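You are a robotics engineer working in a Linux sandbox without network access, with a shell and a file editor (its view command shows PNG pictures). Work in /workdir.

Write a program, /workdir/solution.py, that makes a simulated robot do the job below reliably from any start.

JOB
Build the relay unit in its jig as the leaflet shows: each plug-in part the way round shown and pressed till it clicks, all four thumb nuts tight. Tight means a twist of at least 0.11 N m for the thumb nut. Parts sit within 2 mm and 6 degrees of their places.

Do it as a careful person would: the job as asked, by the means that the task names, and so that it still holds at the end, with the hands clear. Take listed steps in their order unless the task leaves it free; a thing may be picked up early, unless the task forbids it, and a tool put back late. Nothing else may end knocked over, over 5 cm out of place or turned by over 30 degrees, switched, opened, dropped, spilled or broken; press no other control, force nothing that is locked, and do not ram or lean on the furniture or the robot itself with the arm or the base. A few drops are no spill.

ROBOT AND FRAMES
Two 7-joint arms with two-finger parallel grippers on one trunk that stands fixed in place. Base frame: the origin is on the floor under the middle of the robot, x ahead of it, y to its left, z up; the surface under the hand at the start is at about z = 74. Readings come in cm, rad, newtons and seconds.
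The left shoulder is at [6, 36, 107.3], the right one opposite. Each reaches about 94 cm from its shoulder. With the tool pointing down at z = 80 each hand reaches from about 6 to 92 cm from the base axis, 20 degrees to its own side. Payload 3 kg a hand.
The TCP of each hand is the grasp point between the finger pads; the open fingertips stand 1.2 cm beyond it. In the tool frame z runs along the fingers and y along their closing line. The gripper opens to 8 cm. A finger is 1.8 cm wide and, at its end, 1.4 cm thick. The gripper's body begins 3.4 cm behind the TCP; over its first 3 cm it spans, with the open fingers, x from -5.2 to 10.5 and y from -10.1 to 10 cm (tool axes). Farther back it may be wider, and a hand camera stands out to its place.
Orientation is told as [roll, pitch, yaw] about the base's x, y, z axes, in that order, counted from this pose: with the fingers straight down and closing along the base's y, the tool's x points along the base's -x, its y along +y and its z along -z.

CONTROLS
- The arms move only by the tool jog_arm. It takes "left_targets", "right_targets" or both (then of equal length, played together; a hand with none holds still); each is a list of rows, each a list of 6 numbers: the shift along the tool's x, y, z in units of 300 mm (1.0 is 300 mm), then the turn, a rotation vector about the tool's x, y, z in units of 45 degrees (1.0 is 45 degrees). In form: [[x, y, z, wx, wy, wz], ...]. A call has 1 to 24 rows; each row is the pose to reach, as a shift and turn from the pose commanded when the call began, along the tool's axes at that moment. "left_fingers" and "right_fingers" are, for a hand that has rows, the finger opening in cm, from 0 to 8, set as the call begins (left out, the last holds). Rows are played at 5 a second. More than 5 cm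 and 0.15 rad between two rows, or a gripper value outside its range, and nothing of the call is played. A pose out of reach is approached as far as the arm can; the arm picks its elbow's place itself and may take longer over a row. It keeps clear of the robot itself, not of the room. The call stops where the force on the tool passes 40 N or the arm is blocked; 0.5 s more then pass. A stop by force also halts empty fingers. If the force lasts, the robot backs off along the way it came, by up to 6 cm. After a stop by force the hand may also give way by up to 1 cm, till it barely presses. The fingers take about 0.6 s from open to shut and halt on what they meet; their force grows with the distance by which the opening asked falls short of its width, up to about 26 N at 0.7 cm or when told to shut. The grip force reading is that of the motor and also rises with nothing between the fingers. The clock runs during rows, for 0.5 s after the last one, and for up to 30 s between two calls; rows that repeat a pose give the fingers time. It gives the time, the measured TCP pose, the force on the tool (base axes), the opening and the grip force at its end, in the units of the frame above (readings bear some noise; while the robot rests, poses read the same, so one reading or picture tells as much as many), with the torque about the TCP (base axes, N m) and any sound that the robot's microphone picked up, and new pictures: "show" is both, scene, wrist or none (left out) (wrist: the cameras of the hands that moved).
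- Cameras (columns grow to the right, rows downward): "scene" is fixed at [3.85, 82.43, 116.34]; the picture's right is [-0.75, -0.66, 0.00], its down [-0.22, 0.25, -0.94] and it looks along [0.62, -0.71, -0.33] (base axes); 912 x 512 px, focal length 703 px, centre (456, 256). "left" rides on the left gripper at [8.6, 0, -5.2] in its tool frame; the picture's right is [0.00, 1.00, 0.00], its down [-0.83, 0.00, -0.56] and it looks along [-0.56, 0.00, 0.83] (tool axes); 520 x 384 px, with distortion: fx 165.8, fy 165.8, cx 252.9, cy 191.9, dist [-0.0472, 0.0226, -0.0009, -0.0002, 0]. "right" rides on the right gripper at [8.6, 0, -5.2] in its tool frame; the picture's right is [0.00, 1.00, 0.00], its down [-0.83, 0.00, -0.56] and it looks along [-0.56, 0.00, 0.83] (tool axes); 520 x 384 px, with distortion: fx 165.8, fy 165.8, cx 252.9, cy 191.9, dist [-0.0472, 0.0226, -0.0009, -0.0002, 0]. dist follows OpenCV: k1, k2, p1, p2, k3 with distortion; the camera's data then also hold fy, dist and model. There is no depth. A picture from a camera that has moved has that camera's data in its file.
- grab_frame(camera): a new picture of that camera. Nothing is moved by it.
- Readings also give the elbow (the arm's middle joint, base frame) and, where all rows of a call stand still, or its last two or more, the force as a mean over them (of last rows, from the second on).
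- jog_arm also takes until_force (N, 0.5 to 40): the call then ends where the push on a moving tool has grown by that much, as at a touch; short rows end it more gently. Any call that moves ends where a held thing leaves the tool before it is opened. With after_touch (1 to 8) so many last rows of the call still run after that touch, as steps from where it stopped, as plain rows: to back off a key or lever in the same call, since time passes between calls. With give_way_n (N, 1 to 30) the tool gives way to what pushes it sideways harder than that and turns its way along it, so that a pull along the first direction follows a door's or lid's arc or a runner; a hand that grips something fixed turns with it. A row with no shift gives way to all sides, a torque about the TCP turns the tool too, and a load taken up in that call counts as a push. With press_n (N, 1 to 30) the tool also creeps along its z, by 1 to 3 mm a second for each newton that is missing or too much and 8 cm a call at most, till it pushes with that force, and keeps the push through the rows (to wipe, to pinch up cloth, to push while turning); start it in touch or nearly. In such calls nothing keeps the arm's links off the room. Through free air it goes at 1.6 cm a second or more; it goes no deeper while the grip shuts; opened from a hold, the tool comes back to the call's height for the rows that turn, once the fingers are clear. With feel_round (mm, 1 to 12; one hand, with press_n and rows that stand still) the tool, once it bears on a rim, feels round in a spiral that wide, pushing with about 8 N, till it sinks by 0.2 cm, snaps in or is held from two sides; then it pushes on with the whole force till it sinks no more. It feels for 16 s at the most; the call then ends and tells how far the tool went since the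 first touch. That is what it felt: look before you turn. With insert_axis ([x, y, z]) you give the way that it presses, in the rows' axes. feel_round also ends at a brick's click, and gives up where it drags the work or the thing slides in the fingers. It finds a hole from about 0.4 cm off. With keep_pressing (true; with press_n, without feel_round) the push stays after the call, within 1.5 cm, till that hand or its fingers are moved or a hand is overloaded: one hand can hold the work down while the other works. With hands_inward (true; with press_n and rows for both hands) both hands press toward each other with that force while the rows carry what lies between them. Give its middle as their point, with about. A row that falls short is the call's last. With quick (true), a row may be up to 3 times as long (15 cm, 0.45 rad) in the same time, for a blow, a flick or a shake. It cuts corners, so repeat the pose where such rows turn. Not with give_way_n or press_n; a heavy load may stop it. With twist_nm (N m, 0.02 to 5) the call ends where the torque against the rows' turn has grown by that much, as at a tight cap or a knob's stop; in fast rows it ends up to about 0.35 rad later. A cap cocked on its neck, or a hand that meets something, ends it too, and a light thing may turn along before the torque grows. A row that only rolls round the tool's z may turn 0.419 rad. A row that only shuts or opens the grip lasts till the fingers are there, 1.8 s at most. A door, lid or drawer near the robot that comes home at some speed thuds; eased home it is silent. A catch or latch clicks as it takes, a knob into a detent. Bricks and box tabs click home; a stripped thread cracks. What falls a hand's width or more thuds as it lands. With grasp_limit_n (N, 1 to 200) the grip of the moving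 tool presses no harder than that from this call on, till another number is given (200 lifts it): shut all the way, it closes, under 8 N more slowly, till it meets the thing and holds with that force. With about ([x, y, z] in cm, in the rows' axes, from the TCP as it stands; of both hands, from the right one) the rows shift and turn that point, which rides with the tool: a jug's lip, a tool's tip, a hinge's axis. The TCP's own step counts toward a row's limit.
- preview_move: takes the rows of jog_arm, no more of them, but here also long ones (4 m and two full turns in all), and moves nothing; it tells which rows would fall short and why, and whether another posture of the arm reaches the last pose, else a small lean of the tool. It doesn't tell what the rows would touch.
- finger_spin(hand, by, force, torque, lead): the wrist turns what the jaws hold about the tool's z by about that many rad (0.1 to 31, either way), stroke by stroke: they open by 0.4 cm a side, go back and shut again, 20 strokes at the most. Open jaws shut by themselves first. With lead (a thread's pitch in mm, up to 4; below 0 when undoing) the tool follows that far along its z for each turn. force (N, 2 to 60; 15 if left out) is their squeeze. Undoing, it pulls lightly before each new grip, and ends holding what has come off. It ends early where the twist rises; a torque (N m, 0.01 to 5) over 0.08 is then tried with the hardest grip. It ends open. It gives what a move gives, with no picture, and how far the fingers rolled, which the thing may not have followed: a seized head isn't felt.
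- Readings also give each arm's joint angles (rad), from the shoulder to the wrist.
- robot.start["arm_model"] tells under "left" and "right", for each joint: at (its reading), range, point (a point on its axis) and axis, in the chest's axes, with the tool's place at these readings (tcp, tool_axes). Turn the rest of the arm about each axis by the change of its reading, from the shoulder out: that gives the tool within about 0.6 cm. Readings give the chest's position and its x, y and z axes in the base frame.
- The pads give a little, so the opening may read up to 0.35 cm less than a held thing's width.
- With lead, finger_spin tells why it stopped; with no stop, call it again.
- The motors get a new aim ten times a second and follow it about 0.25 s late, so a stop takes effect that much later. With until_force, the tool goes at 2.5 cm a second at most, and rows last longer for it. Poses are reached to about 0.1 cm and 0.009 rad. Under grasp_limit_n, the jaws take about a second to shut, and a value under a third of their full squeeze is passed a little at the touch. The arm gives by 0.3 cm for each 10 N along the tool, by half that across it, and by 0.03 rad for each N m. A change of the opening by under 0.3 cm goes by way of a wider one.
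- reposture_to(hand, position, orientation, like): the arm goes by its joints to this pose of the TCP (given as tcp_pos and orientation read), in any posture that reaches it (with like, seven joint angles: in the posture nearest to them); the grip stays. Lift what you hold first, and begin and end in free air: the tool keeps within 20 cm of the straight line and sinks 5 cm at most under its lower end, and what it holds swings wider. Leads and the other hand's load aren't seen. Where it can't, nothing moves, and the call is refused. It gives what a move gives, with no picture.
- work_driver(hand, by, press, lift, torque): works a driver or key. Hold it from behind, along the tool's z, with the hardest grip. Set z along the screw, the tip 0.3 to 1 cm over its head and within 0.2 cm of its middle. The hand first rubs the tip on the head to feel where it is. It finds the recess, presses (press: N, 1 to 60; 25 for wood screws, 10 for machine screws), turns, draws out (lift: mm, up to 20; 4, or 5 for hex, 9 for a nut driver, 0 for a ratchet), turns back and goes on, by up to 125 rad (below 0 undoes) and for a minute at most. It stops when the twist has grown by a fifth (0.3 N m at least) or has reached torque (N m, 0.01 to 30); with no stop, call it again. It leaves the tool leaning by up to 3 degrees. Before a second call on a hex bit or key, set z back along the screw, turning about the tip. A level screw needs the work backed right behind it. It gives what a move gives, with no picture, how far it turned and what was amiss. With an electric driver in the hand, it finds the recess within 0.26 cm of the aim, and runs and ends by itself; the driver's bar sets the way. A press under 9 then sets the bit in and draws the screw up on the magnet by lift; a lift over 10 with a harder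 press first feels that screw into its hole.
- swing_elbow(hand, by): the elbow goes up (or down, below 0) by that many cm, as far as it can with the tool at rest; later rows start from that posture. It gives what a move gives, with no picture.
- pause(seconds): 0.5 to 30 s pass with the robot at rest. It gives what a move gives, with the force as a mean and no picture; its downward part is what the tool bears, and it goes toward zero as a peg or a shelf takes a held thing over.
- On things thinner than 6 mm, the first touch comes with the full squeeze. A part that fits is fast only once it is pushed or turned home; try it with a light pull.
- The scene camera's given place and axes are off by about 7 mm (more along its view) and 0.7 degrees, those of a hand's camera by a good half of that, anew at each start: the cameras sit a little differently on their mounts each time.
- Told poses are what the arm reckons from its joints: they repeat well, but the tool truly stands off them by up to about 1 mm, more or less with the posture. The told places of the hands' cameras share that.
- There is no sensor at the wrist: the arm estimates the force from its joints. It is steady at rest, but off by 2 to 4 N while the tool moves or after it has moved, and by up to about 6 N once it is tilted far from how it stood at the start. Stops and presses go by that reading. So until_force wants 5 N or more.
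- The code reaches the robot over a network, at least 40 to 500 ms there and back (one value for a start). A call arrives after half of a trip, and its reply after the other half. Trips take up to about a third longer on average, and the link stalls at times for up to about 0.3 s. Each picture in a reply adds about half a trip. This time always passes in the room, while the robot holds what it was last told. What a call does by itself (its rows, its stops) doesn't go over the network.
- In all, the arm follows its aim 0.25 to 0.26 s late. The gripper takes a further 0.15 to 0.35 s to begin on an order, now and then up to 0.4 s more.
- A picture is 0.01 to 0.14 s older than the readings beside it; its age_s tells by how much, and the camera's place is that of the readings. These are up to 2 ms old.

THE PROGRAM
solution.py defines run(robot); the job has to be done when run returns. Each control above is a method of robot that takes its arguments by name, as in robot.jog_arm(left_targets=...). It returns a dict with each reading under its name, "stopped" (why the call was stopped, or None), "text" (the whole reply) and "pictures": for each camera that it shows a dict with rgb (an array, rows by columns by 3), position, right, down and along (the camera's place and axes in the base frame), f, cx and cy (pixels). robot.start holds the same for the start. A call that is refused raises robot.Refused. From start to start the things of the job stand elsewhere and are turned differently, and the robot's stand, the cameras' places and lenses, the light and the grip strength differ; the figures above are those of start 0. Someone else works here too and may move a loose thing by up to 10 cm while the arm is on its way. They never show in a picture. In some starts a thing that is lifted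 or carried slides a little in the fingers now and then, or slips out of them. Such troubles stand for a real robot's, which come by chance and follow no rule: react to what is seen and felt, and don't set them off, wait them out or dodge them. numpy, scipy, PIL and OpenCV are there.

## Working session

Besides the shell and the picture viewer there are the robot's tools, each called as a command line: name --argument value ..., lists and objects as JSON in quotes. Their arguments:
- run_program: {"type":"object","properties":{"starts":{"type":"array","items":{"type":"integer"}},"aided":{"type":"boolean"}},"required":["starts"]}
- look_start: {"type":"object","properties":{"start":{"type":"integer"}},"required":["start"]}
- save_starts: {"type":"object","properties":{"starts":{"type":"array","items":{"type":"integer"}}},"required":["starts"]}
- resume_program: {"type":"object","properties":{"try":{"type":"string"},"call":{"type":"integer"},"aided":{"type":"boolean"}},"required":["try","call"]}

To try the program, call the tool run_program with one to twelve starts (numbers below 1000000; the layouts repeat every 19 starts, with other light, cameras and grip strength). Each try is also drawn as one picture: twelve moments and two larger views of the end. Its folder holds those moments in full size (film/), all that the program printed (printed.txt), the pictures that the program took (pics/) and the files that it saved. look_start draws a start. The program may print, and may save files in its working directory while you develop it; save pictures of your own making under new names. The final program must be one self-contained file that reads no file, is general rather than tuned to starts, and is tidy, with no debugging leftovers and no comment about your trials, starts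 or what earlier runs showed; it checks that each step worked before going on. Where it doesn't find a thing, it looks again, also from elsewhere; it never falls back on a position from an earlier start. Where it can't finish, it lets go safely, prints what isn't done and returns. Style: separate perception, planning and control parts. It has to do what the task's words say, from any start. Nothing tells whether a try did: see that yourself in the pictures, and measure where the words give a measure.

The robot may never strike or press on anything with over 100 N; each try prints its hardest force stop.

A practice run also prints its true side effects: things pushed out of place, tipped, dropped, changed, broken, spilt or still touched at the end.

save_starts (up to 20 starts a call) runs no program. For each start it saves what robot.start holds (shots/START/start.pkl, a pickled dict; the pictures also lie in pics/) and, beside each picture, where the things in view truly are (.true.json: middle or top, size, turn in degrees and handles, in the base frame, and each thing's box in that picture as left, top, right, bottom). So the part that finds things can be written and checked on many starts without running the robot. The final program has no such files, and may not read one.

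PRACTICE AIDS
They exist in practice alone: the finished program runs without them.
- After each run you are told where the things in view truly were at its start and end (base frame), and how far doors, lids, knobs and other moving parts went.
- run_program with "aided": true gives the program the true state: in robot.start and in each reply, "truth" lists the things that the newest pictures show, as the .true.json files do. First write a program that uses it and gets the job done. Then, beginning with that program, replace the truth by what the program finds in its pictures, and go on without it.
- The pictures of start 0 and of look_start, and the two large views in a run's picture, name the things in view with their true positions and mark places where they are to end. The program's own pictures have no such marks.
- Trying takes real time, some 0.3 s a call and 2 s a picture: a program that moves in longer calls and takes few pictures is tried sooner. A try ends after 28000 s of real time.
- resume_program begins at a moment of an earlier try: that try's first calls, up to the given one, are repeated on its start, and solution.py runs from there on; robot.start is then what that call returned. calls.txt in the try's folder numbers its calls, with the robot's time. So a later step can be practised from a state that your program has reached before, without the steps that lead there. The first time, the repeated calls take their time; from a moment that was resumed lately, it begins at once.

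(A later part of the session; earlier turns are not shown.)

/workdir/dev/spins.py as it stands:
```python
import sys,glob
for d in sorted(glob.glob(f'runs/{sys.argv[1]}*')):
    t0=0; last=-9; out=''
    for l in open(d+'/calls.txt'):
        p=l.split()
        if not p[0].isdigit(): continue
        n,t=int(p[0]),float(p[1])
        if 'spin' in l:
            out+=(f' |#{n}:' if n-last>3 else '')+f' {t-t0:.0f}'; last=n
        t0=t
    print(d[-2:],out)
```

View /tmp/a.png

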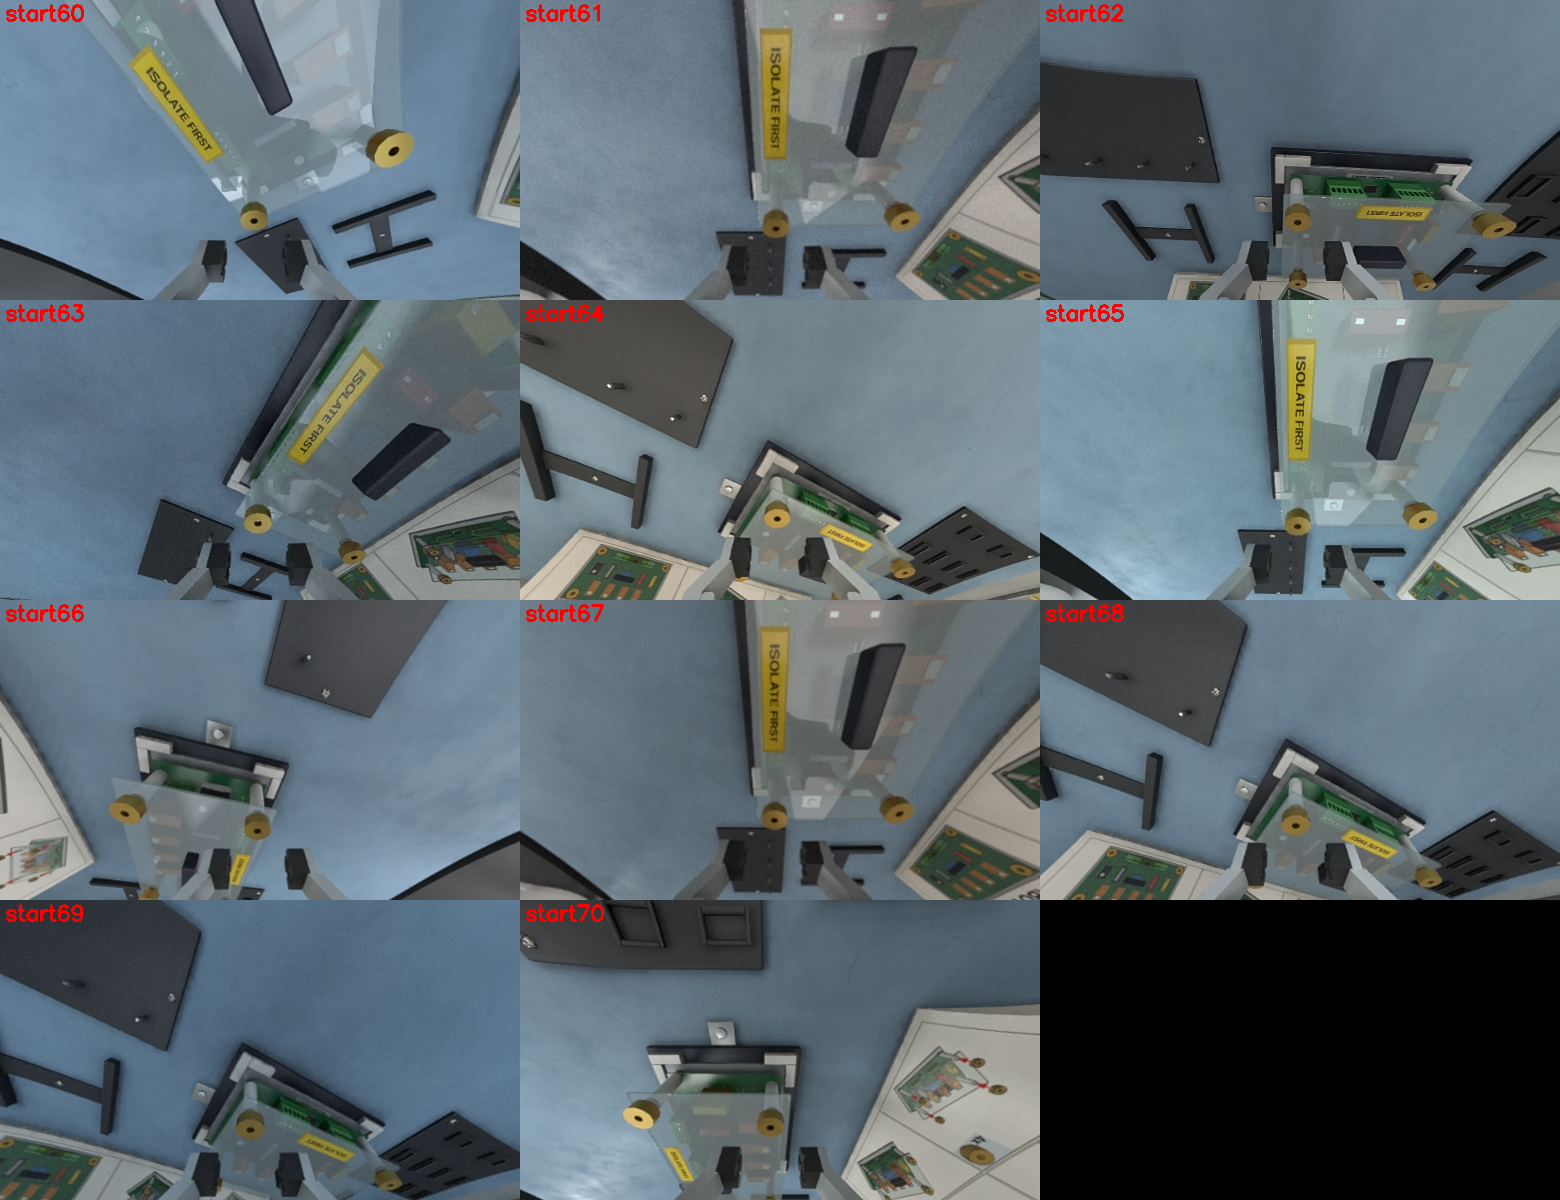

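run_program --starts '[71,72,73,74,75,76,77,78,79,80,81,82]'

```text
start 71: the program ran to its end; ended at 1583 s after 571 calls; force stops 0; side effects: none; picture: runs/038_start71/film.png
truly, at the start (base frame, cm): main board middle [77.1, 30.4, 76.5], turned -105.0 degrees; long spacer middle [73.4, -9.6, 76.0], turned 53.0 degrees; long spacer middle [49.3, -2.7, 76.0], turned 164.0 degrees; long spacer middle [42.8, -35.6, 76.0], turned -175.0 degrees; long spacer middle [42.1, -9.6, 76.0], turned -41.0 degrees; guard cover middle [67.1, -27.7, 76.0], turned 96.0 degrees; plug-in relay middle [65.6, 20.0, 75.7], turned 108.0 degrees; plug-in relay middle [53.4, 39.9, 75.5], turned 77.0 degrees; plug-in relay middle [61.9, 42.1, 75.5], turned 33.0 degrees; plug-in relay middle [45.8, 7.0, 75.5], turned 138.0 degrees; red fuse middle [41.0, 8.8, 75.3], turned 125.0 degrees; yellow fuse middle [74.3, 4.9, 75.3], turned -170.0 degrees; logic card middle [55.8, 22.6, 76.2], turned -90.0 degrees; power converter middle [37.6, -4.2, 75.3], turned 160.0 degrees; terminal plug middle [58.1, 32.3, 75.7], turned 95.0 degrees; terminal plug middle [34.5, 9.7, 75.2], turned -4.0 degrees
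truly, at the end (base frame, cm): main board middle [60.4, -1.1, 77.5], turned -90.0 degrees; long spacer middle [64.9, 6.1, 78.2], turned 70.0 degrees; long spacer middle [64.9, -8.2, 78.2], turned 124.0 degrees; long spacer middle [55.7, -8.8, 78.2], turned -154.0 degrees; long spacer middle [55.8, 6.8, 78.2], turned -103.0 degrees; guard cover middle [60.3, -1.1, 81.2], turned -90.0 degrees; plug-in relay middle [63.5, 3.4, 78.0], turned -90.0 degrees; plug-in relay middle [63.5, -5.6, 78.0], turned -90.0 degrees; plug-in relay middle [63.5, -2.6, 78.0], turned -90.0 degrees; plug-in relay middle [63.5, 0.4, 78.0], turned -90.0 degrees; red fuse middle [59.6, 2.6, 77.8], turned -90.0 degrees; yellow fuse middle [59.6, 5.3, 77.8], turned 90.0 degrees; logic card middle [59.6, -4.7, 78.2], turned -90.0 degrees; power converter middle [59.6, -7.6, 77.8], turned -90.0 degrees; terminal plug middle [56.0, -4.3, 77.7], turned -90.0 degrees; terminal plug middle [56.0, 2.1, 77.7], turned -89.0 degrees
Setback: stopped in row 15 (right hand): the held thing left the tool.
Setback: the thumb nut slipped out of the fingers.
The relay unit is built.

start 72: the program ran to its end; ended at 1668 s after 701 calls; force stops 0; side effects: none; picture: runs/038_start72/film.png
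truly, at the start (base frame, cm): main board middle [80.4, 20.2, 76.4], turned -118.0 degrees; long spacer middle [41.4, -23.8, 76.0], turned -155.0 degrees; long spacer middle [70.9, -18.9, 76.0], turned -50.0 degrees; long spacer middle [33.7, -30.3, 76.0], turned -85.0 degrees; long spacer middle [45.2, -26.7, 76.0], turned -19.0 degrees; guard cover middle [65.8, -45.4, 75.6], turned -117.0 degrees; plug-in relay middle [58.1, 8.5, 74.6], turned 119.0 degrees; plug-in relay middle [64.5, 38.4, 75.5], turned -75.0 degrees; plug-in relay middle [75.8, 34.2, 75.5], turned 36.0 degrees; plug-in relay middle [33.0, 9.2, 75.5], turned -107.0 degrees; red fuse middle [73.2, -2.9, 75.3], turned 101.0 degrees; yellow fuse middle [47.0, -5.1, 75.3], turned 38.0 degrees; logic card middle [55.8, 17.6, 76.2], turned -90.0 degrees; power converter middle [50.2, 19.5, 75.8], turned -70.0 degrees; terminal plug middle [40.2, 1.3, 75.2], turned -119.0 degrees; terminal plug middle [38.8, -9.5, 75.2], turned 67.0 degrees
truly, at the end (base frame, cm): main board middle [60.4, -6.0, 77.5], turned -90.0 degrees; long spacer middle [55.8, 1.8, 78.2], turned 165.0 degrees; long spacer middle [65.0, 1.1, 78.2], turned -20.0 degrees; long spacer middle [55.7, -13.8, 78.2], turned -35.0 degrees; long spacer middle [64.9, -13.1, 78.2], turned 9.0 degrees; guard cover middle [60.4, -6.0, 81.2], turned -90.0 degrees; plug-in relay middle [63.5, -7.5, 78.0], turned -90.0 degrees; plug-in relay middle [63.5, -1.5, 78.0], turned -90.0 degrees; plug-in relay middle [63.5, -4.5, 78.0], turned -90.0 degrees; plug-in relay middle [63.5, -10.5, 78.0], turned -90.0 degrees; red fuse middle [59.6, -2.3, 77.8], turned 90.0 degrees; yellow fuse middle [59.6, 0.4, 77.8], turned 89.0 degrees; logic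 card middle [59.6, -9.6, 78.2], turned -91.0 degrees; power converter middle [59.6, -12.5, 77.8], turned -90.0 degrees; terminal plug middle [56.0, -2.8, 77.7], turned -90.0 degrees; terminal plug middle [56.0, -9.2, 77.7], turned -90.0 degrees
Setback: the left hand fell short.
Setback: the relay lies otherwise than it seemed.
Setback: the spacer slipped out of the fingers.
The relay unit is built.

start 73: the program ran to its end; ended at 1519 s after 583 calls; force stops 0; side effects: none; picture: runs/038_start73/film.png
truly, at the start (base frame, cm): main board middle [79.4, 17.3, 76.5], turned -67.0 degrees; long spacer middle [64.5, -56.7, 76.0], turned 38.0 degrees; long spacer middle [44.9, -14.3, 76.0], turned -118.0 degrees; long spacer middle [60.2, -49.0, 76.0], turned 175.0 degrees; long spacer middle [50.1, -24.5, 76.0], turned 91.0 degrees; guard cover middle [68.6, -44.2, 75.9], turned 90.0 degrees; plug-in relay middle [47.7, 14.9, 76.0], turned 47.0 degrees; plug-in relay middle [72.9, -1.1, 75.5], turned -30.0 degrees; plug-in relay middle [48.0, 8.0, 76.0], turned -41.0 degrees; plug-in relay middle [38.4, -16.8, 75.5], turned -68.0 degrees; red fuse middle [60.3, 2.4, 75.6], turned -3.0 degrees; yellow fuse middle [66.3, 32.9, 75.3], turned -81.0 degrees; logic card middle [55.8, 12.6, 76.2], turned -90.0 degrees; power converter middle [46.1, -2.7, 75.3], turned -126.0 degrees; terminal plug middle [39.3, -7.1, 75.2], turned 16.0 degrees; terminal plug middle [33.0, 16.6, 75.2], turned 129.0 degrees
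truly, at the end (base frame, cm): main board middle [60.3, -11.1, 77.5], turned -90.0 degrees; long spacer middle [55.6, -18.8, 78.2], turned -133.0 degrees; long spacer middle [64.9, -18.1, 78.2], turned 161.0 degrees; long spacer middle [55.7, -3.2, 78.2], turned 91.0 degrees; guard cover middle [60.3, -11.0, 81.2], turned -90.0 degrees; plug-in relay middle [63.4, -12.6, 78.0], turned -90.0 degrees; plug-in relay middle [63.4, -15.6, 78.0], turned -90.0 degrees; plug-in relay middle [63.4, -9.6, 78.0], turned -90.0 degrees; plug-in relay middle [63.4, -6.6, 78.0], turned -90.0 degrees; red fuse middle [59.5, -7.4, 77.8], turned -90.0 degrees; yellow fuse middle [59.5, -4.7, 77.8], turned -90.0 degrees; logic card middle [59.5, -14.7, 78.2], turned -90.0 degrees; power converter middle [59.5, -17.6, 77.8], turned -90.0 degrees; terminal plug middle [55.9, -7.9, 77.7], turned -90.0 degrees; terminal plug middle [55.9, -14.3, 77.7], turned -90.0 degrees; thumb nut middle [64.9, -3.9, 81.1], turned 96.0 degrees
Setback: stopped in row 15 (right hand): the held thing left the tool.
The relay unit is built.

start 74: the program ran to its end; ended at 1519 s after 532 calls; force stops 0; side effects: none; picture: runs/038_start74/film.png
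truly, at the start (base frame, cm): main board middle [73.8, 25.0, 76.5], turned -90.0 degrees; long spacer middle [48.8, 4.4, 76.0], turned -140.0 degrees; long spacer middle [36.4, -13.6, 76.0], turned -28.0 degrees; long spacer middle [50.7, -33.2, 76.5], turned -47.0 degrees; long spacer middle [61.0, -38.7, 76.0], turned 40.0 degrees; guard cover middle [67.3, -26.1, 76.0], turned -88.0 degrees; plug-in relay middle [84.6, 26.2, 75.5], turned -51.0 degrees; plug-in relay middle [72.8, 6.8, 75.5], turned 146.0 degrees; plug-in relay middle [55.2, 12.8, 75.5], turned -4.0 degrees; plug-in relay middle [44.2, 10.6, 75.5], turned -154.0 degrees; red fuse middle [62.5, 35.6, 75.6], turned -8.0 degrees; yellow fuse middle [41.2, 16.4, 75.3], turned 8.0 degrees; logic card middle [55.8, 22.6, 76.2], turned -90.0 degrees; power converter middle [52.2, 41.2, 75.3], turned 123.0 degrees; terminal plug middle [43.9, -1.6, 75.2], turned -124.0 degrees; terminal plug middle [49.6, -2.1, 75.2], turned 73.0 degrees
truly, at the end (base frame, cm): main board middle [60.4, -1.1, 77.5], turned -90.0 degrees; long spacer middle [65.0, -8.2, 78.2], turned -97.0 degrees; long spacer middle [55.8, -8.8, 78.2], turned -24.0 degrees; long spacer middle [55.7, 6.8, 78.2], turned -52.0 degrees; long spacer middle [64.9, 6.1, 78.2], turned 163.0 degrees; guard cover middle [60.3, -1.0, 81.2], turned -90.0 degrees; plug-in relay middle [63.5, 3.4, 78.0], turned -89.0 degrees; plug-in relay middle [63.5, -2.6, 78.0], turned -90.0 degrees; plug-in relay middle [63.5, -5.6, 78.0], turned -90.0 degrees; plug-in relay middle [63.5, 0.4, 78.0], turned -90.0 degrees; red fuse middle [59.6, 2.6, 77.8], turned 90.0 degrees; yellow fuse middle [59.6, 5.3, 77.8], turned -90.0 degrees; logic card middle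 [59.6, -4.7, 78.2], turned -90.0 degrees; power converter middle [59.6, -7.6, 77.8], turned -90.0 degrees; terminal plug middle [56.0, 2.1, 77.7], turned -90.0 degrees; terminal plug middle [56.0, -4.3, 77.7], turned -90.0 degrees
The relay unit is built.

start 75: the program ran to its end; ended at 1709 s after 596 calls; force stops 0; side effects: none; picture: runs/038_start75/film.png
truly, at the start (base frame, cm): main board middle [67.4, 35.5, 75.8], turned -173.0 degrees; long spacer middle [76.8, -20.0, 76.0], turned 54.0 degrees; long spacer middle [80.5, -27.1, 76.0], turned 85.0 degrees; long spacer middle [50.4, -45.0, 76.0], turned -84.0 degrees; long spacer middle [47.1, -22.5, 76.0], turned 14.0 degrees; guard cover middle [71.3, -32.2, 76.0], turned -84.0 degrees; plug-in relay middle [41.8, 6.9, 75.5], turned 21.0 degrees; plug-in relay middle [46.6, 23.0, 75.5], turned 66.0 degrees; plug-in relay middle [77.2, 9.0, 75.5], turned 28.0 degrees; plug-in relay middle [52.2, -11.6, 75.5], turned 143.0 degrees; red fuse middle [56.4, 19.0, 75.8], turned 155.0 degrees; yellow fuse middle [51.7, 1.6, 75.3], turned -125.0 degrees; logic card middle [60.8, 17.6, 76.2], turned -90.0 degrees; power converter middle [49.4, -3.9, 75.3], turned -21.0 degrees; terminal plug middle [72.2, 18.7, 74.7], turned 116.0 degrees; terminal plug middle [52.6, 32.8, 74.7], turned -167.0 degrees
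truly, at the end (base frame, cm): main board middle [65.3, -6.0, 77.5], turned -90.0 degrees; long spacer middle [69.9, 1.1, 78.2], turned 79.0 degrees; long spacer middle [60.7, -13.7, 78.2], turned -129.0 degrees; long spacer middle [69.8, -13.0, 78.2], turned -58.0 degrees; long spacer middle [60.7, 1.9, 78.2], turned -56.0 degrees; guard cover middle [65.3, -5.9, 81.2], turned -90.0 degrees; plug-in relay middle [68.4, -4.5, 78.0], turned -90.0 degrees; plug-in relay middle [68.4, -10.5, 78.0], turned -90.0 degrees; plug-in relay middle [68.4, -7.5, 78.0], turned -90.0 degrees; plug-in relay middle [68.4, -1.5, 78.0], turned -90.0 degrees; red fuse middle [64.5, -2.3, 77.8], turned -90.0 degrees; yellow fuse middle [64.5, 0.4, 77.8], turned -90.0 degrees; logic card middle [64.5, -9.6, 78.2], turned -91.0 degrees; power converter middle [64.5, -12.5, 77.8], turned -90.0 degrees; terminal plug middle [60.9, -9.2, 77.7], turned -90.0 degrees; terminal plug middle [60.9, -2.8, 77.7], turned -90.0 degrees
Setback: the terminal plug lies otherwise than it seemed.
The relay unit is built.

start 76: the program ran to its end; ended at 1948 s after 1174 calls; force stops 0; side effects: none; picture: runs/038_start76/film.png
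truly, at the start (base frame, cm): main board middle [71.7, 46.1, 75.9], turned -9.0 degrees; long spacer middle [58.1, -6.8, 76.0], turned -133.0 degrees; long spacer middle [59.1, -1.9, 76.0], turned 0.0 degrees; long spacer middle [53.2, -7.8, 76.0], turned 153.0 degrees; long spacer middle [81.6, 4.4, 76.0], turned -126.0 degrees; guard cover middle [74.4, -41.0, 75.0], turned -154.0 degrees; plug-in relay middle [62.0, 21.9, 76.0], turned 102.0 degrees; plug-in relay middle [54.3, 4.6, 75.5], turned -113.0 degrees; plug-in relay middle [76.8, 32.2, 74.6], turned -31.0 degrees; plug-in relay middle [84.2, -7.7, 75.5], turned -31.0 degrees; red fuse middle [41.2, 24.9, 75.3], turned 19.0 degrees; yellow fuse middle [76.8, 17.0, 75.3], turned 147.0 degrees; logic card middle [65.8, 27.6, 76.2], turned -90.0 degrees; power converter middle [56.6, 16.7, 75.3], turned 7.0 degrees; terminal plug middle [50.5, 29.4, 75.2], turned -126.0 degrees; terminal plug middle [58.6, 9.3, 75.2], turned -12.0 degrees
truly, at the end (base frame, cm): main board middle [70.3, 3.9, 77.5], turned -90.0 degrees; long spacer middle [65.7, 11.7, 78.2], turned 140.0 degrees; long spacer middle [74.9, 11.0, 78.2], turned 45.0 degrees; long spacer middle [65.7, -3.8, 78.2], turned 51.0 degrees; long spacer middle [74.9, -3.2, 78.2], turned -172.0 degrees; guard cover middle [74.4, -41.0, 75.0], turned -154.0 degrees; plug-in relay middle [73.4, 8.4, 78.0], turned -89.0 degrees; plug-in relay middle [73.4, 5.4, 78.0], turned -90.0 degrees; plug-in relay middle [73.4, 2.4, 78.0], turned -90.0 degrees; plug-in relay middle [73.4, -0.6, 78.0], turned -89.0 degrees; red fuse middle [69.5, 7.6, 77.8], turned 90.0 degrees; yellow fuse middle [69.5, 10.3, 77.8], turned 90.0 degrees; logic card middle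 [69.5, 0.3, 78.2], turned -90.0 degrees; power converter middle [69.5, -2.6, 77.8], turned -90.0 degrees; terminal plug middle [65.9, 0.7, 77.7], turned -90.0 degrees; terminal plug middle [65.9, 7.1, 77.7], turned -90.0 degrees
Setback: stopped in row 9 (left hand): the held thing left the tool.
Setback: the spacer slipped out of the fingers.
Setback: no spacer is found where it can be taken.
Setback: no spacer is found where it can be taken.
Setback: no spacer is found where it can be taken.
Setback: no spacer is found where it can be taken.
Stopped: a spacer could not be fitted. Not fitted: 1 x spacer, 1 x guard cover, 4 x thumb nut.

start 77: the program ran to its end; ended at 1704 s after 635 calls; force stops 0; side effects: none; picture: runs/038_start77/film.png
truly, at the start (base frame, cm): main board middle [73.8, 15.0, 76.5], turned -90.0 degrees; long spacer middle [74.0, 0.9, 76.0], turned -76.0 degrees; long spacer middle [56.1, 2.4, 76.0], turned 71.0 degrees; long spacer middle [33.7, -25.4, 76.0], turned -97.0 degrees; long spacer middle [70.9, -19.2, 76.0], turned -19.0 degrees; guard cover middle [68.0, -41.4, 76.0], turned 90.0 degrees; plug-in relay middle [40.3, -8.8, 75.5], turned 138.0 degrees; plug-in relay middle [49.2, -5.2, 75.5], turned -10.0 degrees; plug-in relay middle [36.4, 22.4, 75.5], turned 52.0 degrees; plug-in relay middle [72.5, -8.6, 75.5], turned -124.0 degrees; red fuse middle [32.6, 17.3, 75.3], turned 150.0 degrees; yellow fuse middle [70.3, 26.9, 75.3], turned -80.0 degrees; logic card middle [55.8, 12.6, 76.2], turned -90.0 degrees; power converter middle [89.4, 6.9, 75.3], turned -38.0 degrees; terminal plug middle [40.6, 18.3, 75.2], turned 82.0 degrees; terminal plug middle [63.2, 30.6, 75.2], turned -13.0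 degrees
truly, at the end (base frame, cm): main board middle [60.3, -11.0, 77.5], turned -90.0 degrees; long spacer middle [55.7, -18.8, 78.2], turned -100.0 degrees; long spacer middle [55.6, -3.1, 78.2], turned -5.0 degrees; long spacer middle [64.8, -18.1, 78.2], turned 71.0 degrees; guard cover middle [60.3, -10.9, 81.2], turned -91.0 degrees; plug-in relay middle [63.4, -12.5, 78.0], turned -90.0 degrees; plug-in relay middle [63.4, -6.5, 78.0], turned -90.0 degrees; plug-in relay middle [63.4, -15.5, 78.0], turned -90.0 degrees; plug-in relay middle [63.4, -9.5, 78.0], turned -90.0 degrees; red fuse middle [59.5, -7.3, 77.8], turned 90.0 degrees; yellow fuse middle [59.5, -4.6, 77.8], turned -90.0 degrees; logic card middle [59.5, -14.6, 78.2], turned -90.0 degrees; power converter middle [59.5, -17.5, 77.8], turned -90.0 degrees; terminal plug middle [55.9, -14.2, 77.7], turned -90.0 degrees; terminal plug middle [55.9, -7.8, 77.7], turned -91.0 degrees; thumb nut middle [64.9, -3.9, 81.1], turned 166.0 degrees
Setback: the power converter lies otherwise than it seemed.
Setback: the fingers did not close squarely on the terminal plug.
Setback: the spacer has slid too far in the fingers.
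The relay unit is built.

start 78: the program ran to its end; ended at 1572 s after 582 calls; force stops 0; side effects: none; picture: runs/038_start78/film.png
truly, at the start (base frame, cm): main board middle [69.6, 28.9, 75.5], turned -22.0 degrees; long spacer middle [56.2, -25.1, 76.0], turned 25.0 degrees; long spacer middle [37.1, -36.2, 76.0], turned 109.0 degrees; long spacer middle [77.1, -45.8, 76.0], turned -38.0 degrees; long spacer middle [41.9, -48.6, 76.0], turned 166.0 degrees; guard cover middle [66.4, -35.3, 76.0], turned -90.0 degrees; plug-in relay middle [36.7, 7.7, 75.5], turned -175.0 degrees; plug-in relay middle [42.6, 0.5, 75.5], turned -179.0 degrees; plug-in relay middle [71.1, -8.8, 75.5], turned 75.0 degrees; plug-in relay middle [81.3, 15.1, 75.5], turned 33.0 degrees; red fuse middle [35.4, 13.1, 75.3], turned -86.0 degrees; yellow fuse middle [51.6, -12.8, 75.3], turned 7.0 degrees; logic card middle [55.8, 12.6, 76.2], turned -90.0 degrees; power converter middle [42.0, -6.0, 75.3], turned 162.0 degrees; terminal plug middle [51.1, -2.6, 75.3], turned -152.0 degrees; terminal plug middle [37.2, 29.1, 75.2], turned -159.0 degrees
truly, at the end (base frame, cm): main board middle [60.4, -11.0, 77.5], turned -90.0 degrees; long spacer middle [64.9, -18.1, 78.2], turned 120.0 degrees; long spacer middle [55.6, -18.8, 78.2], turned 95.0 degrees; long spacer middle [65.0, -3.9, 78.2], turned 56.0 degrees; long spacer middle [55.8, -3.1, 78.2], turned -145.0 degrees; guard cover middle [60.3, -11.0, 81.2], turned -90.0 degrees; plug-in relay middle [63.5, -6.5, 78.0], turned -90.0 degrees; plug-in relay middle [63.5, -9.5, 78.0], turned -91.0 degrees; plug-in relay middle [63.4, -15.5, 78.0], turned -91.0 degrees; plug-in relay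 middle [63.4, -12.5, 78.0], turned -90.0 degrees; red fuse middle [59.6, -7.3, 77.8], turned 90.0 degrees; yellow fuse middle [59.6, -4.6, 77.8], turned 90.0 degrees; logic card middle [59.5, -14.6, 78.2], turned -91.0 degrees; power converter middle [59.5, -17.5, 77.8], turned -90.0 degrees; terminal plug middle [56.0, -7.8, 77.7], turned -90.0 degrees; terminal plug middle [55.9, -14.2, 77.7], turned -91.0 degrees
Setback: stopped in row 12 (right hand): the held thing left the tool.
The relay unit is built.

start 79: the program ran to its end; ended at 1562 s after 593 calls; force stops 0; side effects: none; picture: runs/038_start79/film.png
truly, at the start (base frame, cm): main board middle [70.6, 34.4, 76.2], turned -17.0 degrees; long spacer middle [69.0, 13.7, 76.0], turned 155.0 degrees; long spacer middle [49.0, -24.9, 76.5], turned 22.0 degrees; long spacer middle [51.5, -21.5, 76.5], turned -21.0 degrees; long spacer middle [45.9, -15.5, 76.0], turned 169.0 degrees; guard cover middle [65.6, -37.1, 75.7], turned 66.0 degrees; plug-in relay middle [45.9, 10.5, 75.5], turned -78.0 degrees; plug-in relay middle [34.5, 27.1, 75.5], turned 78.0 degrees; plug-in relay middle [91.9, 20.7, 75.5], turned -33.0 degrees; plug-in relay middle [56.0, -14.4, 75.5], turned -85.0 degrees; red fuse middle [56.8, 20.4, 75.8], turned 86.0 degrees; yellow fuse middle [50.0, 0.4, 75.3], turned 47.0 degrees; logic card middle [55.8, 22.6, 76.2], turned -90.0 degrees; power converter middle [74.1, 7.6, 75.3], turned 56.0 degrees; terminal plug middle [38.1, 10.1, 75.2], turned 133.0 degrees; terminal plug middle [42.4, -0.6, 75.2], turned -89.0 degrees
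truly, at the end (base frame, cm): main board middle [60.4, -1.0, 77.5], turned -90.0 degrees; long spacer middle [64.9, 6.1, 78.2], turned 58.0 degrees; long spacer middle [55.8, 6.9, 78.2], turned 40.0 degrees; long spacer middle [64.8, -8.0, 78.2], turned 16.0 degrees; long spacer middle [55.6, -8.8, 78.2], turned 141.0 degrees; guard cover middle [60.3, -1.0, 81.2], turned -90.0 degrees; plug-in relay middle [63.5, 0.5, 78.0], turned -90.0 degrees; plug-in relay middle [63.4, -5.5, 78.0], turned -91.0 degrees; plug-in relay middle [63.4, -2.5, 78.0], turned -90.0 degrees; plug-in relay middle [63.5, 3.5, 78.0], turned -91.0 degrees; red fuse middle [59.6, 2.7, 77.8], turned 90.0 degrees; yellow fuse middle [59.6, 5.4, 77.8], turned 90.0 degrees; logic card middle [59.5, -4.6, 78.2], turned -90.0 degrees; power converter middle [59.5, -7.5, 77.8], turned -90.0 degrees; terminal plug middle [55.9, -4.2, 77.7], turned -90.0 degrees; terminal plug middle [56.0, 2.2, 77.7], turned -90.0 degrees
The relay unit is built.

start 80: the program ran to its end; ended at 1703 s after 640 calls; force stops 0; side effects: none; picture: runs/038_start80/film.png
truly, at the start (base frame, cm): main board middle [83.6, 34.5, 76.2], turned -84.0 degrees; long spacer middle [71.0, 13.7, 76.0], turned -97.0 degrees; long spacer middle [79.5, -17.8, 76.0], turned 140.0 degrees; long spacer middle [51.0, -0.9, 76.0], turned 166.0 degrees; long spacer middle [43.0, -30.9, 76.0], turned 174.0 degrees; guard cover middle [70.5, -39.4, 75.6], turned -106.0 degrees; plug-in relay middle [50.5, 5.5, 75.5], turned -41.0 degrees; plug-in relay middle [70.5, 39.5, 75.5], turned 51.0 degrees; plug-in relay middle [87.3, 20.6, 75.5], turned 34.0 degrees; plug-in relay middle [76.2, 8.7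, 75.5], turned 36.0 degrees; red fuse middle [56.6, 11.8, 75.3], turned -169.0 degrees; yellow fuse middle [77.0, -2.8, 75.3], turned -132.0 degrees; logic card middle [60.8, 22.6, 76.2], turned -90.0 degrees; power converter middle [45.8, 7.6, 75.3], turned -114.0 degrees; terminal plug middle [70.9, 21.5, 74.7], turned 96.0 degrees; terminal plug middle [51.8, 30.9, 75.6], turned -179.0 degrees
truly, at the end (base frame, cm): main board middle [65.4, -1.0, 77.5], turned -90.0 degrees; long spacer middle [69.9, 6.0, 78.2], turned 157.0 degrees; long spacer middle [69.9, -8.1, 78.2], turned -125.0 degrees; long spacer middle [60.8, 6.8, 78.2], turned -97.0 degrees; long spacer middle [60.7, -8.8, 78.2], turned 151.0 degrees; guard cover middle [65.3, -0.9, 81.2], turned -90.0 degrees; plug-in relay middle [68.5, 3.5, 78.0], turned -90.0 degrees; plug-in relay middle [68.5, -2.5, 78.0], turned -90.0 degrees; plug-in relay middle [68.5, 0.5, 78.0], turned -90.0 degrees; plug-in relay middle [68.5, -5.5, 78.0], turned -90.0 degrees; red fuse middle [64.6, 2.7, 77.8], turned -90.0 degrees; yellow fuse middle [64.6, 5.4, 77.8], turned -90.0 degrees; logic card middle [64.6, -4.6, 78.2], turned -90.0 degrees; power converter middle [64.5, -7.5, 77.8], turned -90.0 degrees; terminal plug middle [61.0, 2.2, 77.7], turned -90.0 degrees; terminal plug middle [61.0, -4.2, 77.7], turned -91.0 degrees
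The relay unit is built.

start 81: the program ran to its end; ended at 2019 s after 700 calls; force stops 0; side effects: none; picture: runs/038_start81/film.png
truly, at the start (base frame, cm): main board middle [55.3, 37.4, 76.0], turned -17.0 degrees; long spacer middle [49.9, -10.0, 76.0], turned 28.0 degrees; long spacer middle [55.4, -18.5, 76.0], turned -168.0 degrees; long spacer middle [41.6, -25.0, 76.0], turned -24.0 degrees; long spacer middle [72.7, -12.8, 76.0], turned 124.0 degrees; guard cover middle [66.3, -32.8, 76.0], turned -90.0 degrees; plug-in relay middle [70.4, 6.1, 75.5], turned 91.0 degrees; plug-in relay middle [46.7, 9.0, 75.5], turned 78.0 degrees; plug-in relay middle [71.6, 10.6, 75.5], turned -106.0 degrees; plug-in relay middle [82.8, 17.1, 75.5], turned -93.0 degrees; red fuse middle [45.3, -4.2, 75.3], turned 19.0 degrees; yellow fuse middle [46.8, 3.2, 75.3], turned -6.0 degrees; logic card middle [55.8, 17.6, 76.2], turned -90.0 degrees; power converter middle [36.7, 4.5, 75.3], turned 119.0 degrees; terminal plug middle [82.2, 23.8, 75.2], turned -11.0 degrees; terminal plug middle [72.1, -2.3, 75.2], turned 170.0 degrees
truly, at the end (base frame, cm): main board middle [60.4, -6.0, 77.5], turned -90.0 degrees; long spacer middle [55.8, 1.9, 78.2], turned -100.0 degrees; long spacer middle [65.0, -13.0, 78.2], turned -145.0 degrees; long spacer middle [55.8, -13.8, 78.2], turned -94.0 degrees; long spacer middle [65.0, 1.2, 78.2], turned -169.0 degrees; guard cover middle [60.4, -5.9, 81.2], turned -90.0 degrees; plug-in relay middle [63.5, -7.5, 78.0], turned -91.0 degrees; plug-in relay middle [63.5, -10.5, 78.0], turned -90.0 degrees; plug-in relay middle [63.5, -4.5, 78.0], turned -90.0 degrees; plug-in relay middle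 [63.5, -1.5, 78.0], turned -90.0 degrees; red fuse middle [59.6, -2.3, 77.8], turned -90.0 degrees; yellow fuse middle [59.6, 0.4, 77.8], turned -90.0 degrees; logic card middle [59.6, -9.6, 78.2], turned -90.0 degrees; power converter middle [59.6, -12.5, 77.8], turned -90.0 degrees; terminal plug middle [56.0, -9.2, 77.7], turned -90.0 degrees; terminal plug middle [56.0, -2.8, 77.7], turned -90.0 degrees
Setback: stopped in row 13 (left hand): the held thing left the tool.
Setback: the terminal plug is no longer where it was.
Setback: the guard cover lies otherwise than it seemed.
The relay unit is built.

start 82: the program ran to its end; ended at 1843 s after 709 calls; force stops 0; side effects: none; picture: runs/038_start82/film.png
truly, at the start (base frame, cm): main board middle [79.7, 28.2, 76.4], turned 168.0 degrees; long spacer middle [54.8, -25.6, 76.5], turned -161.0 degrees; long spacer middle [73.8, -41.6, 76.0], turned 128.0 degrees; long spacer middle [73.0, 1.1, 76.0], turned 48.0 degrees; long spacer middle [50.6, -23.2, 76.5], turned -127.0 degrees; guard cover middle [67.1, -26.8, 76.0], turned -96.0 degrees; plug-in relay middle [45.5, 7.7, 75.5], turned -114.0 degrees; plug-in relay middle [72.8, 7.7, 75.5], turned -152.0 degrees; plug-in relay middle [55.9, 36.7, 74.6], turned 71.0 degrees; plug-in relay middle [64.8, 41.0, 75.5], turned 172.0 degrees; red fuse middle [40.5, 31.7, 75.3], turned 103.0 degrees; yellow fuse middle [30.5, 11.7, 75.3], turned 29.0 degrees; logic card middle [55.8, 22.6, 76.2], turned -90.0 degrees; power converter middle [33.3, 5.0, 75.3], turned 15.0 degrees; terminal plug middle [59.9, 19.6, 75.7], turned 14.0 degrees; terminal plug middle [39.3, -11.9, 75.2], turned -30.0 degrees
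truly, at the end (base frame, cm): main board middle [60.3, -1.0, 77.5], turned -90.0 degrees; long spacer middle [64.9, -8.0, 78.2], turned -70.0 degrees; long spacer middle [64.8, 6.2, 78.2], turned -132.0 degrees; long spacer middle [55.6, -8.8, 78.2], turned -4.0 degrees; long spacer middle [55.6, 6.8, 78.2], turned -128.0 degrees; guard cover middle [60.3, -1.0, 81.2], turned -90.0 degrees; plug-in relay middle [63.4, -5.5, 78.0], turned -90.0 degrees; plug-in relay middle [63.4, 3.5, 78.0], turned -90.0 degrees; plug-in relay middle [63.4, -2.5, 78.0], turned -90.0 degrees; plug-in relay middle [63.4, 0.5, 78.0], turned -90.0 degrees; red fuse middle [59.5, 2.7, 77.8], turned 90.0 degrees; yellow fuse middle [59.5, 5.4, 77.8], turned 90.0 degrees; logic card middle [59.5, -4.6, 78.2], turned -90.0 degrees; power converter middle [59.5, -7.5, 77.8], turned -91.0 degrees; terminal plug middle [55.9, -4.1, 77.7], turned -90.0 degrees; terminal plug middle [55.9, 2.3, 77.7], turned -90.0 degrees
Setback: the main board slipped out of the fingers.
Setback: stopped in row 9 (right hand): the held thing left the tool.
Setback: stopped in row 5 (left hand): the held thing left the tool.
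Setback: the left hand fell short.
The relay unit is built.
```

```bash
cd /workdir; python3 dev/spins.py 038
```

```text
71  |#411: 61 62 16 14 |#439: 62 62 16 7 |#468: 61 62 17 14 |#559: 61 61 16 7
72  |#601: 60 60 15 7 |#629: 60 60 15 6 |#659: 60 60 14 7 |#688: 60 60 16 7
73  |#479: 60 61 16 7 |#508: 60 60 16 7 |#539: 60 61 16 7 |#569: 60 61 16 7
74  |#433: 64 64 17 7 |#462: 63 64 26 15 |#490: 63 65 17 13 |#519: 63 65 17 13
75  |#494: 60 61 16 8 |#522: 60 60 16 7 |#550: 60 61 16 6 |#581: 60 60 16 6
76 
77  |#527: 62 62 16 8 |#558: 64 63 16 8 |#591: 69 62 16 8 |#621: 62 63 17 16
78  |#444: 61 62 17 13 |#505: 61 62 17 13 |#535: 62 62 16 7 |#568: 61 62 16 7
79  |#472: 61 62 17 14 |#504: 61 62 15 7 |#533: 61 61 16 7 |#579: 61 62 16 7
80  |#501: 64 63 16 15 |#531: 62 63 16 16 |#579: 62 65 17 13 |#627: 63 63 16 13
81  |#549: 61 63 16 8 |#577: 62 62 16 7 |#606: 63 63 15 16 |#686: 62 62 16 14
82  |#558: 64 65 17 7 |#591: 64 64 16 13 |#660: 65 67 17 7 |#696: 63 65 17 7
```

```bash
cd /workdir; grep -n -A28 "^def footing" src/d_finding.py; grep -n -A32 "^def recognise" src/d_finding.py; grep -n -A22 "^def find_parts" src/d_finding.py; grep -n "^LIKELY\|CERTAIN =" src/*.py; sed -n 58,73p dev/hook.py | cut -c1-260
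```

```text
213:def footing(bulk, place, ground):
214-    """How credible a pose is: 1 where it rests on the ground, less where afloat or sunk into it."""
215-    if ground.distances(carry(place, [(bulk.low + bulk.high) / 2])).min() < 0.05:
216-        return 0.0
217-    if all(bulk.gap(shift(*0.2 * (Z + aside)) @ place, ground, 0.1) < -0.03 for aside in (0, X, -X, Y, -Y)):
218-        return 0.4
219-    return 0.75 if bulk.gap(place, ground, 0.4) > 0.25 else 1.0
220-
221-
222-def strongest(sightings, count):
223-    return sorted(sightings, key=lambda each: -each.gain)[:count]
224-
225-
226-def likeliest(*sightings):
227-    """The sighting with most merit; the first one wins a near tie."""
228-    return max(sightings, key=lambda each: each.merit * (1.05 if each is sightings[0] else 1))
229-
230-
231-def climb(patches, shape, guess):
232-    """Slides and turns a guess on the level while that makes its colours fit better."""
233-    best, size = patches.judge(shape, guess), 1.0
234-    while size > 0.3:
235-        middle = carry(best.pose, shape.middle)
236-        moves = [move for step in (-size, size)
237-                 for move in (shift(x=0.45 * step), shift(y=0.45 * step), turn_about(middle, Z, 8 * step))]
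238-        better = max([best, *(patches.judge(shape, move @ best.pose) for move in moves)], key=lambda each: each.gain)
239-        best, size = better, size * (0.5 if better is best else 0.9)
240-    return best
241-
270:def recognise(views, kind, spot, anchor, others, hints=()):
271-    """The likeliest pose of a part that has its anchor point at about the spot."""
272-    shape, views = kind.shape, best_views(views, spot, others, 4)
273-    patches = Patches(views, spot, length(shape.corners - anchor).max() + 0.8, others)
274-    level, bulk = height_under(spot + 0.2 * Z, others), Bulk([(shape, shift())])
275-    ground = Bulk(others, can_bear)
276-
277-    def rested(rotation):
278-        guess = shift(*spot) @ rotation @ shift(*-anchor)
279-        gap = carry(guess, bulk.points)[:, 2].min() - level
280-        return patches.judge(shape, shift(z=-min(gap, 0) if kind.is_plate else -gap) @ guess)
281-
282-    def refined(guess):
283-        fit = settle(views, kind, guess, others)
284-        contrast = mark_contrast(views, kind, fit.pose, others)
285-        place, support = fit.pose @ turn(Z, 180 * (contrast < 0)), fit.support + 0.1 * ramp(abs(contrast), 0.4, 0.9)
286-        return replace(patches.judge(shape, place, support), footing=footing(bulk, place, ground))
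287-
288-    guesses = [climb(patches, shape, max(map(rested, side), key=lambda each: each.gain).pose)
289-               for side in resting_turns(kind)]
290-    best = likeliest(*map(refined, hints),
291-                     *(refined(each.pose) if each.gain > -0.05 * each.area else each for each in guesses))
292-    if 0.25 < best.quality < 0.8 and not kind.is_plate:
293-        propped = [rested(turn(turn(Z, bearing)[:3, 0], angle) @ pose(each.pose[:3, :3]))
294-                   for each in strongest(guesses, 3) for bearing in range(0, 360, 45) for angle in (22, 45)]
295-        best = likeliest(best, *(refined(climb(patches, shape, each.pose).pose) for each in strongest(propped, 3)))
296-    if best.merit > 0:
297-        best = likeliest(best, *map(refined, half_turns(kind, best.pose)))
298-    if 0 < best.quality < 0.9 and not kind.is_plate:
299-        best = likeliest(best, *map(refined, look_alikes(kind, best.pose)))
300-    return replace(best, pose=usual_twin(kind, best.pose))
301-
302-
303:def find_parts(views, ballot, kind, count, known):
304-    """Sightings of up to count parts of a kind, besides the known things."""
305-    sightings = []
306-    for telltale in (kind.shape.solids[index] for index in kind.telltales):
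307-        taken = Bulk(known)
308-        spots = (spot for spot in ballot.spots(telltale.colour) if taken.distances(spot[None]).min() > 0.05)
309-        for spot in itertools.islice(spots, count + 6):
310-            if sum(each.quality > CERTAIN for each in sightings) >= count:
311-                break
312-            sighting = recognise(views, kind, spot, telltale.centre, known)
313-            middle = carry(sighting.pose, kind.shape.middle)
314-            if sighting.quality > LIKELY and taken.distances(middle[None]).min() > 0.2:
315-                same = [each for each in sightings if length(carry(each.pose, kind.shape.middle) - middle) < 1.1]
316-                sightings = [*(each for each in sightings if each not in same),
317-                             max([sighting, *same], key=lambda each: each.quality)]
318-    return sorted(sightings, key=lambda each: -each.quality)[:count]
319-
320-
321-def find_leaflet(views, bench, others):
322-    """The middle of the foot of the leaflet, which stands somewhere behind the jig."""
323-    upright = stiffness_of([5, 5, 0.1], [0.1, 0.1, 10], (bench @ LEAFLET_TILT)[:3, :3].T)
324-    fits = [fit_pose(views, LEAFLET, bench @ shift(x, y) @ LEAFLET_TILT, (12, 8, 4, 2), upright, others)
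325-            for x in range(-5, 20, 4) for y in (14, 17, 20)]
src/d_finding.py:3:LIKELY, CERTAIN = 0.5, 0.72
if CONFIG.get('drop'):
    RNG=np.random.default_rng(int(time.time()*1e6)%2**31); _go=Hand.try_to_go; _follow=Arm.follow
    def try_to_go(hand,*a,**k):
        p=hand.part; STATE['drop']=p and (not p.kind.is_plate or CONFIG.get('plates')) and getattr(p.kind,'drops',0)<(1+(len(p.kind.seats)>2)+(p.kind is THUMB_NUT)) and RNG.random()<float(CONFIG['drop'])/(1 if p.kind is THUMB_NUT else len(p.kind.seats)**.7) an
        try: return _go(hand,*a,**k)
        finally: STATE['drop']=None
    def follow(arm,poses,opening=None,settle=1):
        p=STATE.pop('drop',None)
        if not p or len(poses)<6: return _follow(arm,poses,opening,settle)
        k=RNG.integers(1,len(poses)-2); p.kind.drops=getattr(p.kind,'drops',0)+1
        _follow(arm,poses[:k],None,0); log('  DROP',p.kind.name,'at',carry(poses[k+1],np.zeros(3)))
        arm.play(poses[k:k+6],arm.opening+.8); arm.set_fingers(0)
        t=arm.link.call('grab_frame',camera='scene').get('truth') or []
        log('  TRUTH',[(q['centre'],q['tilt']) for q in t if p.kind.name in q['name']])
        raise Setback('test drop')
    Hand.try_to_go=try_to_go; Arm.follow=follow
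```

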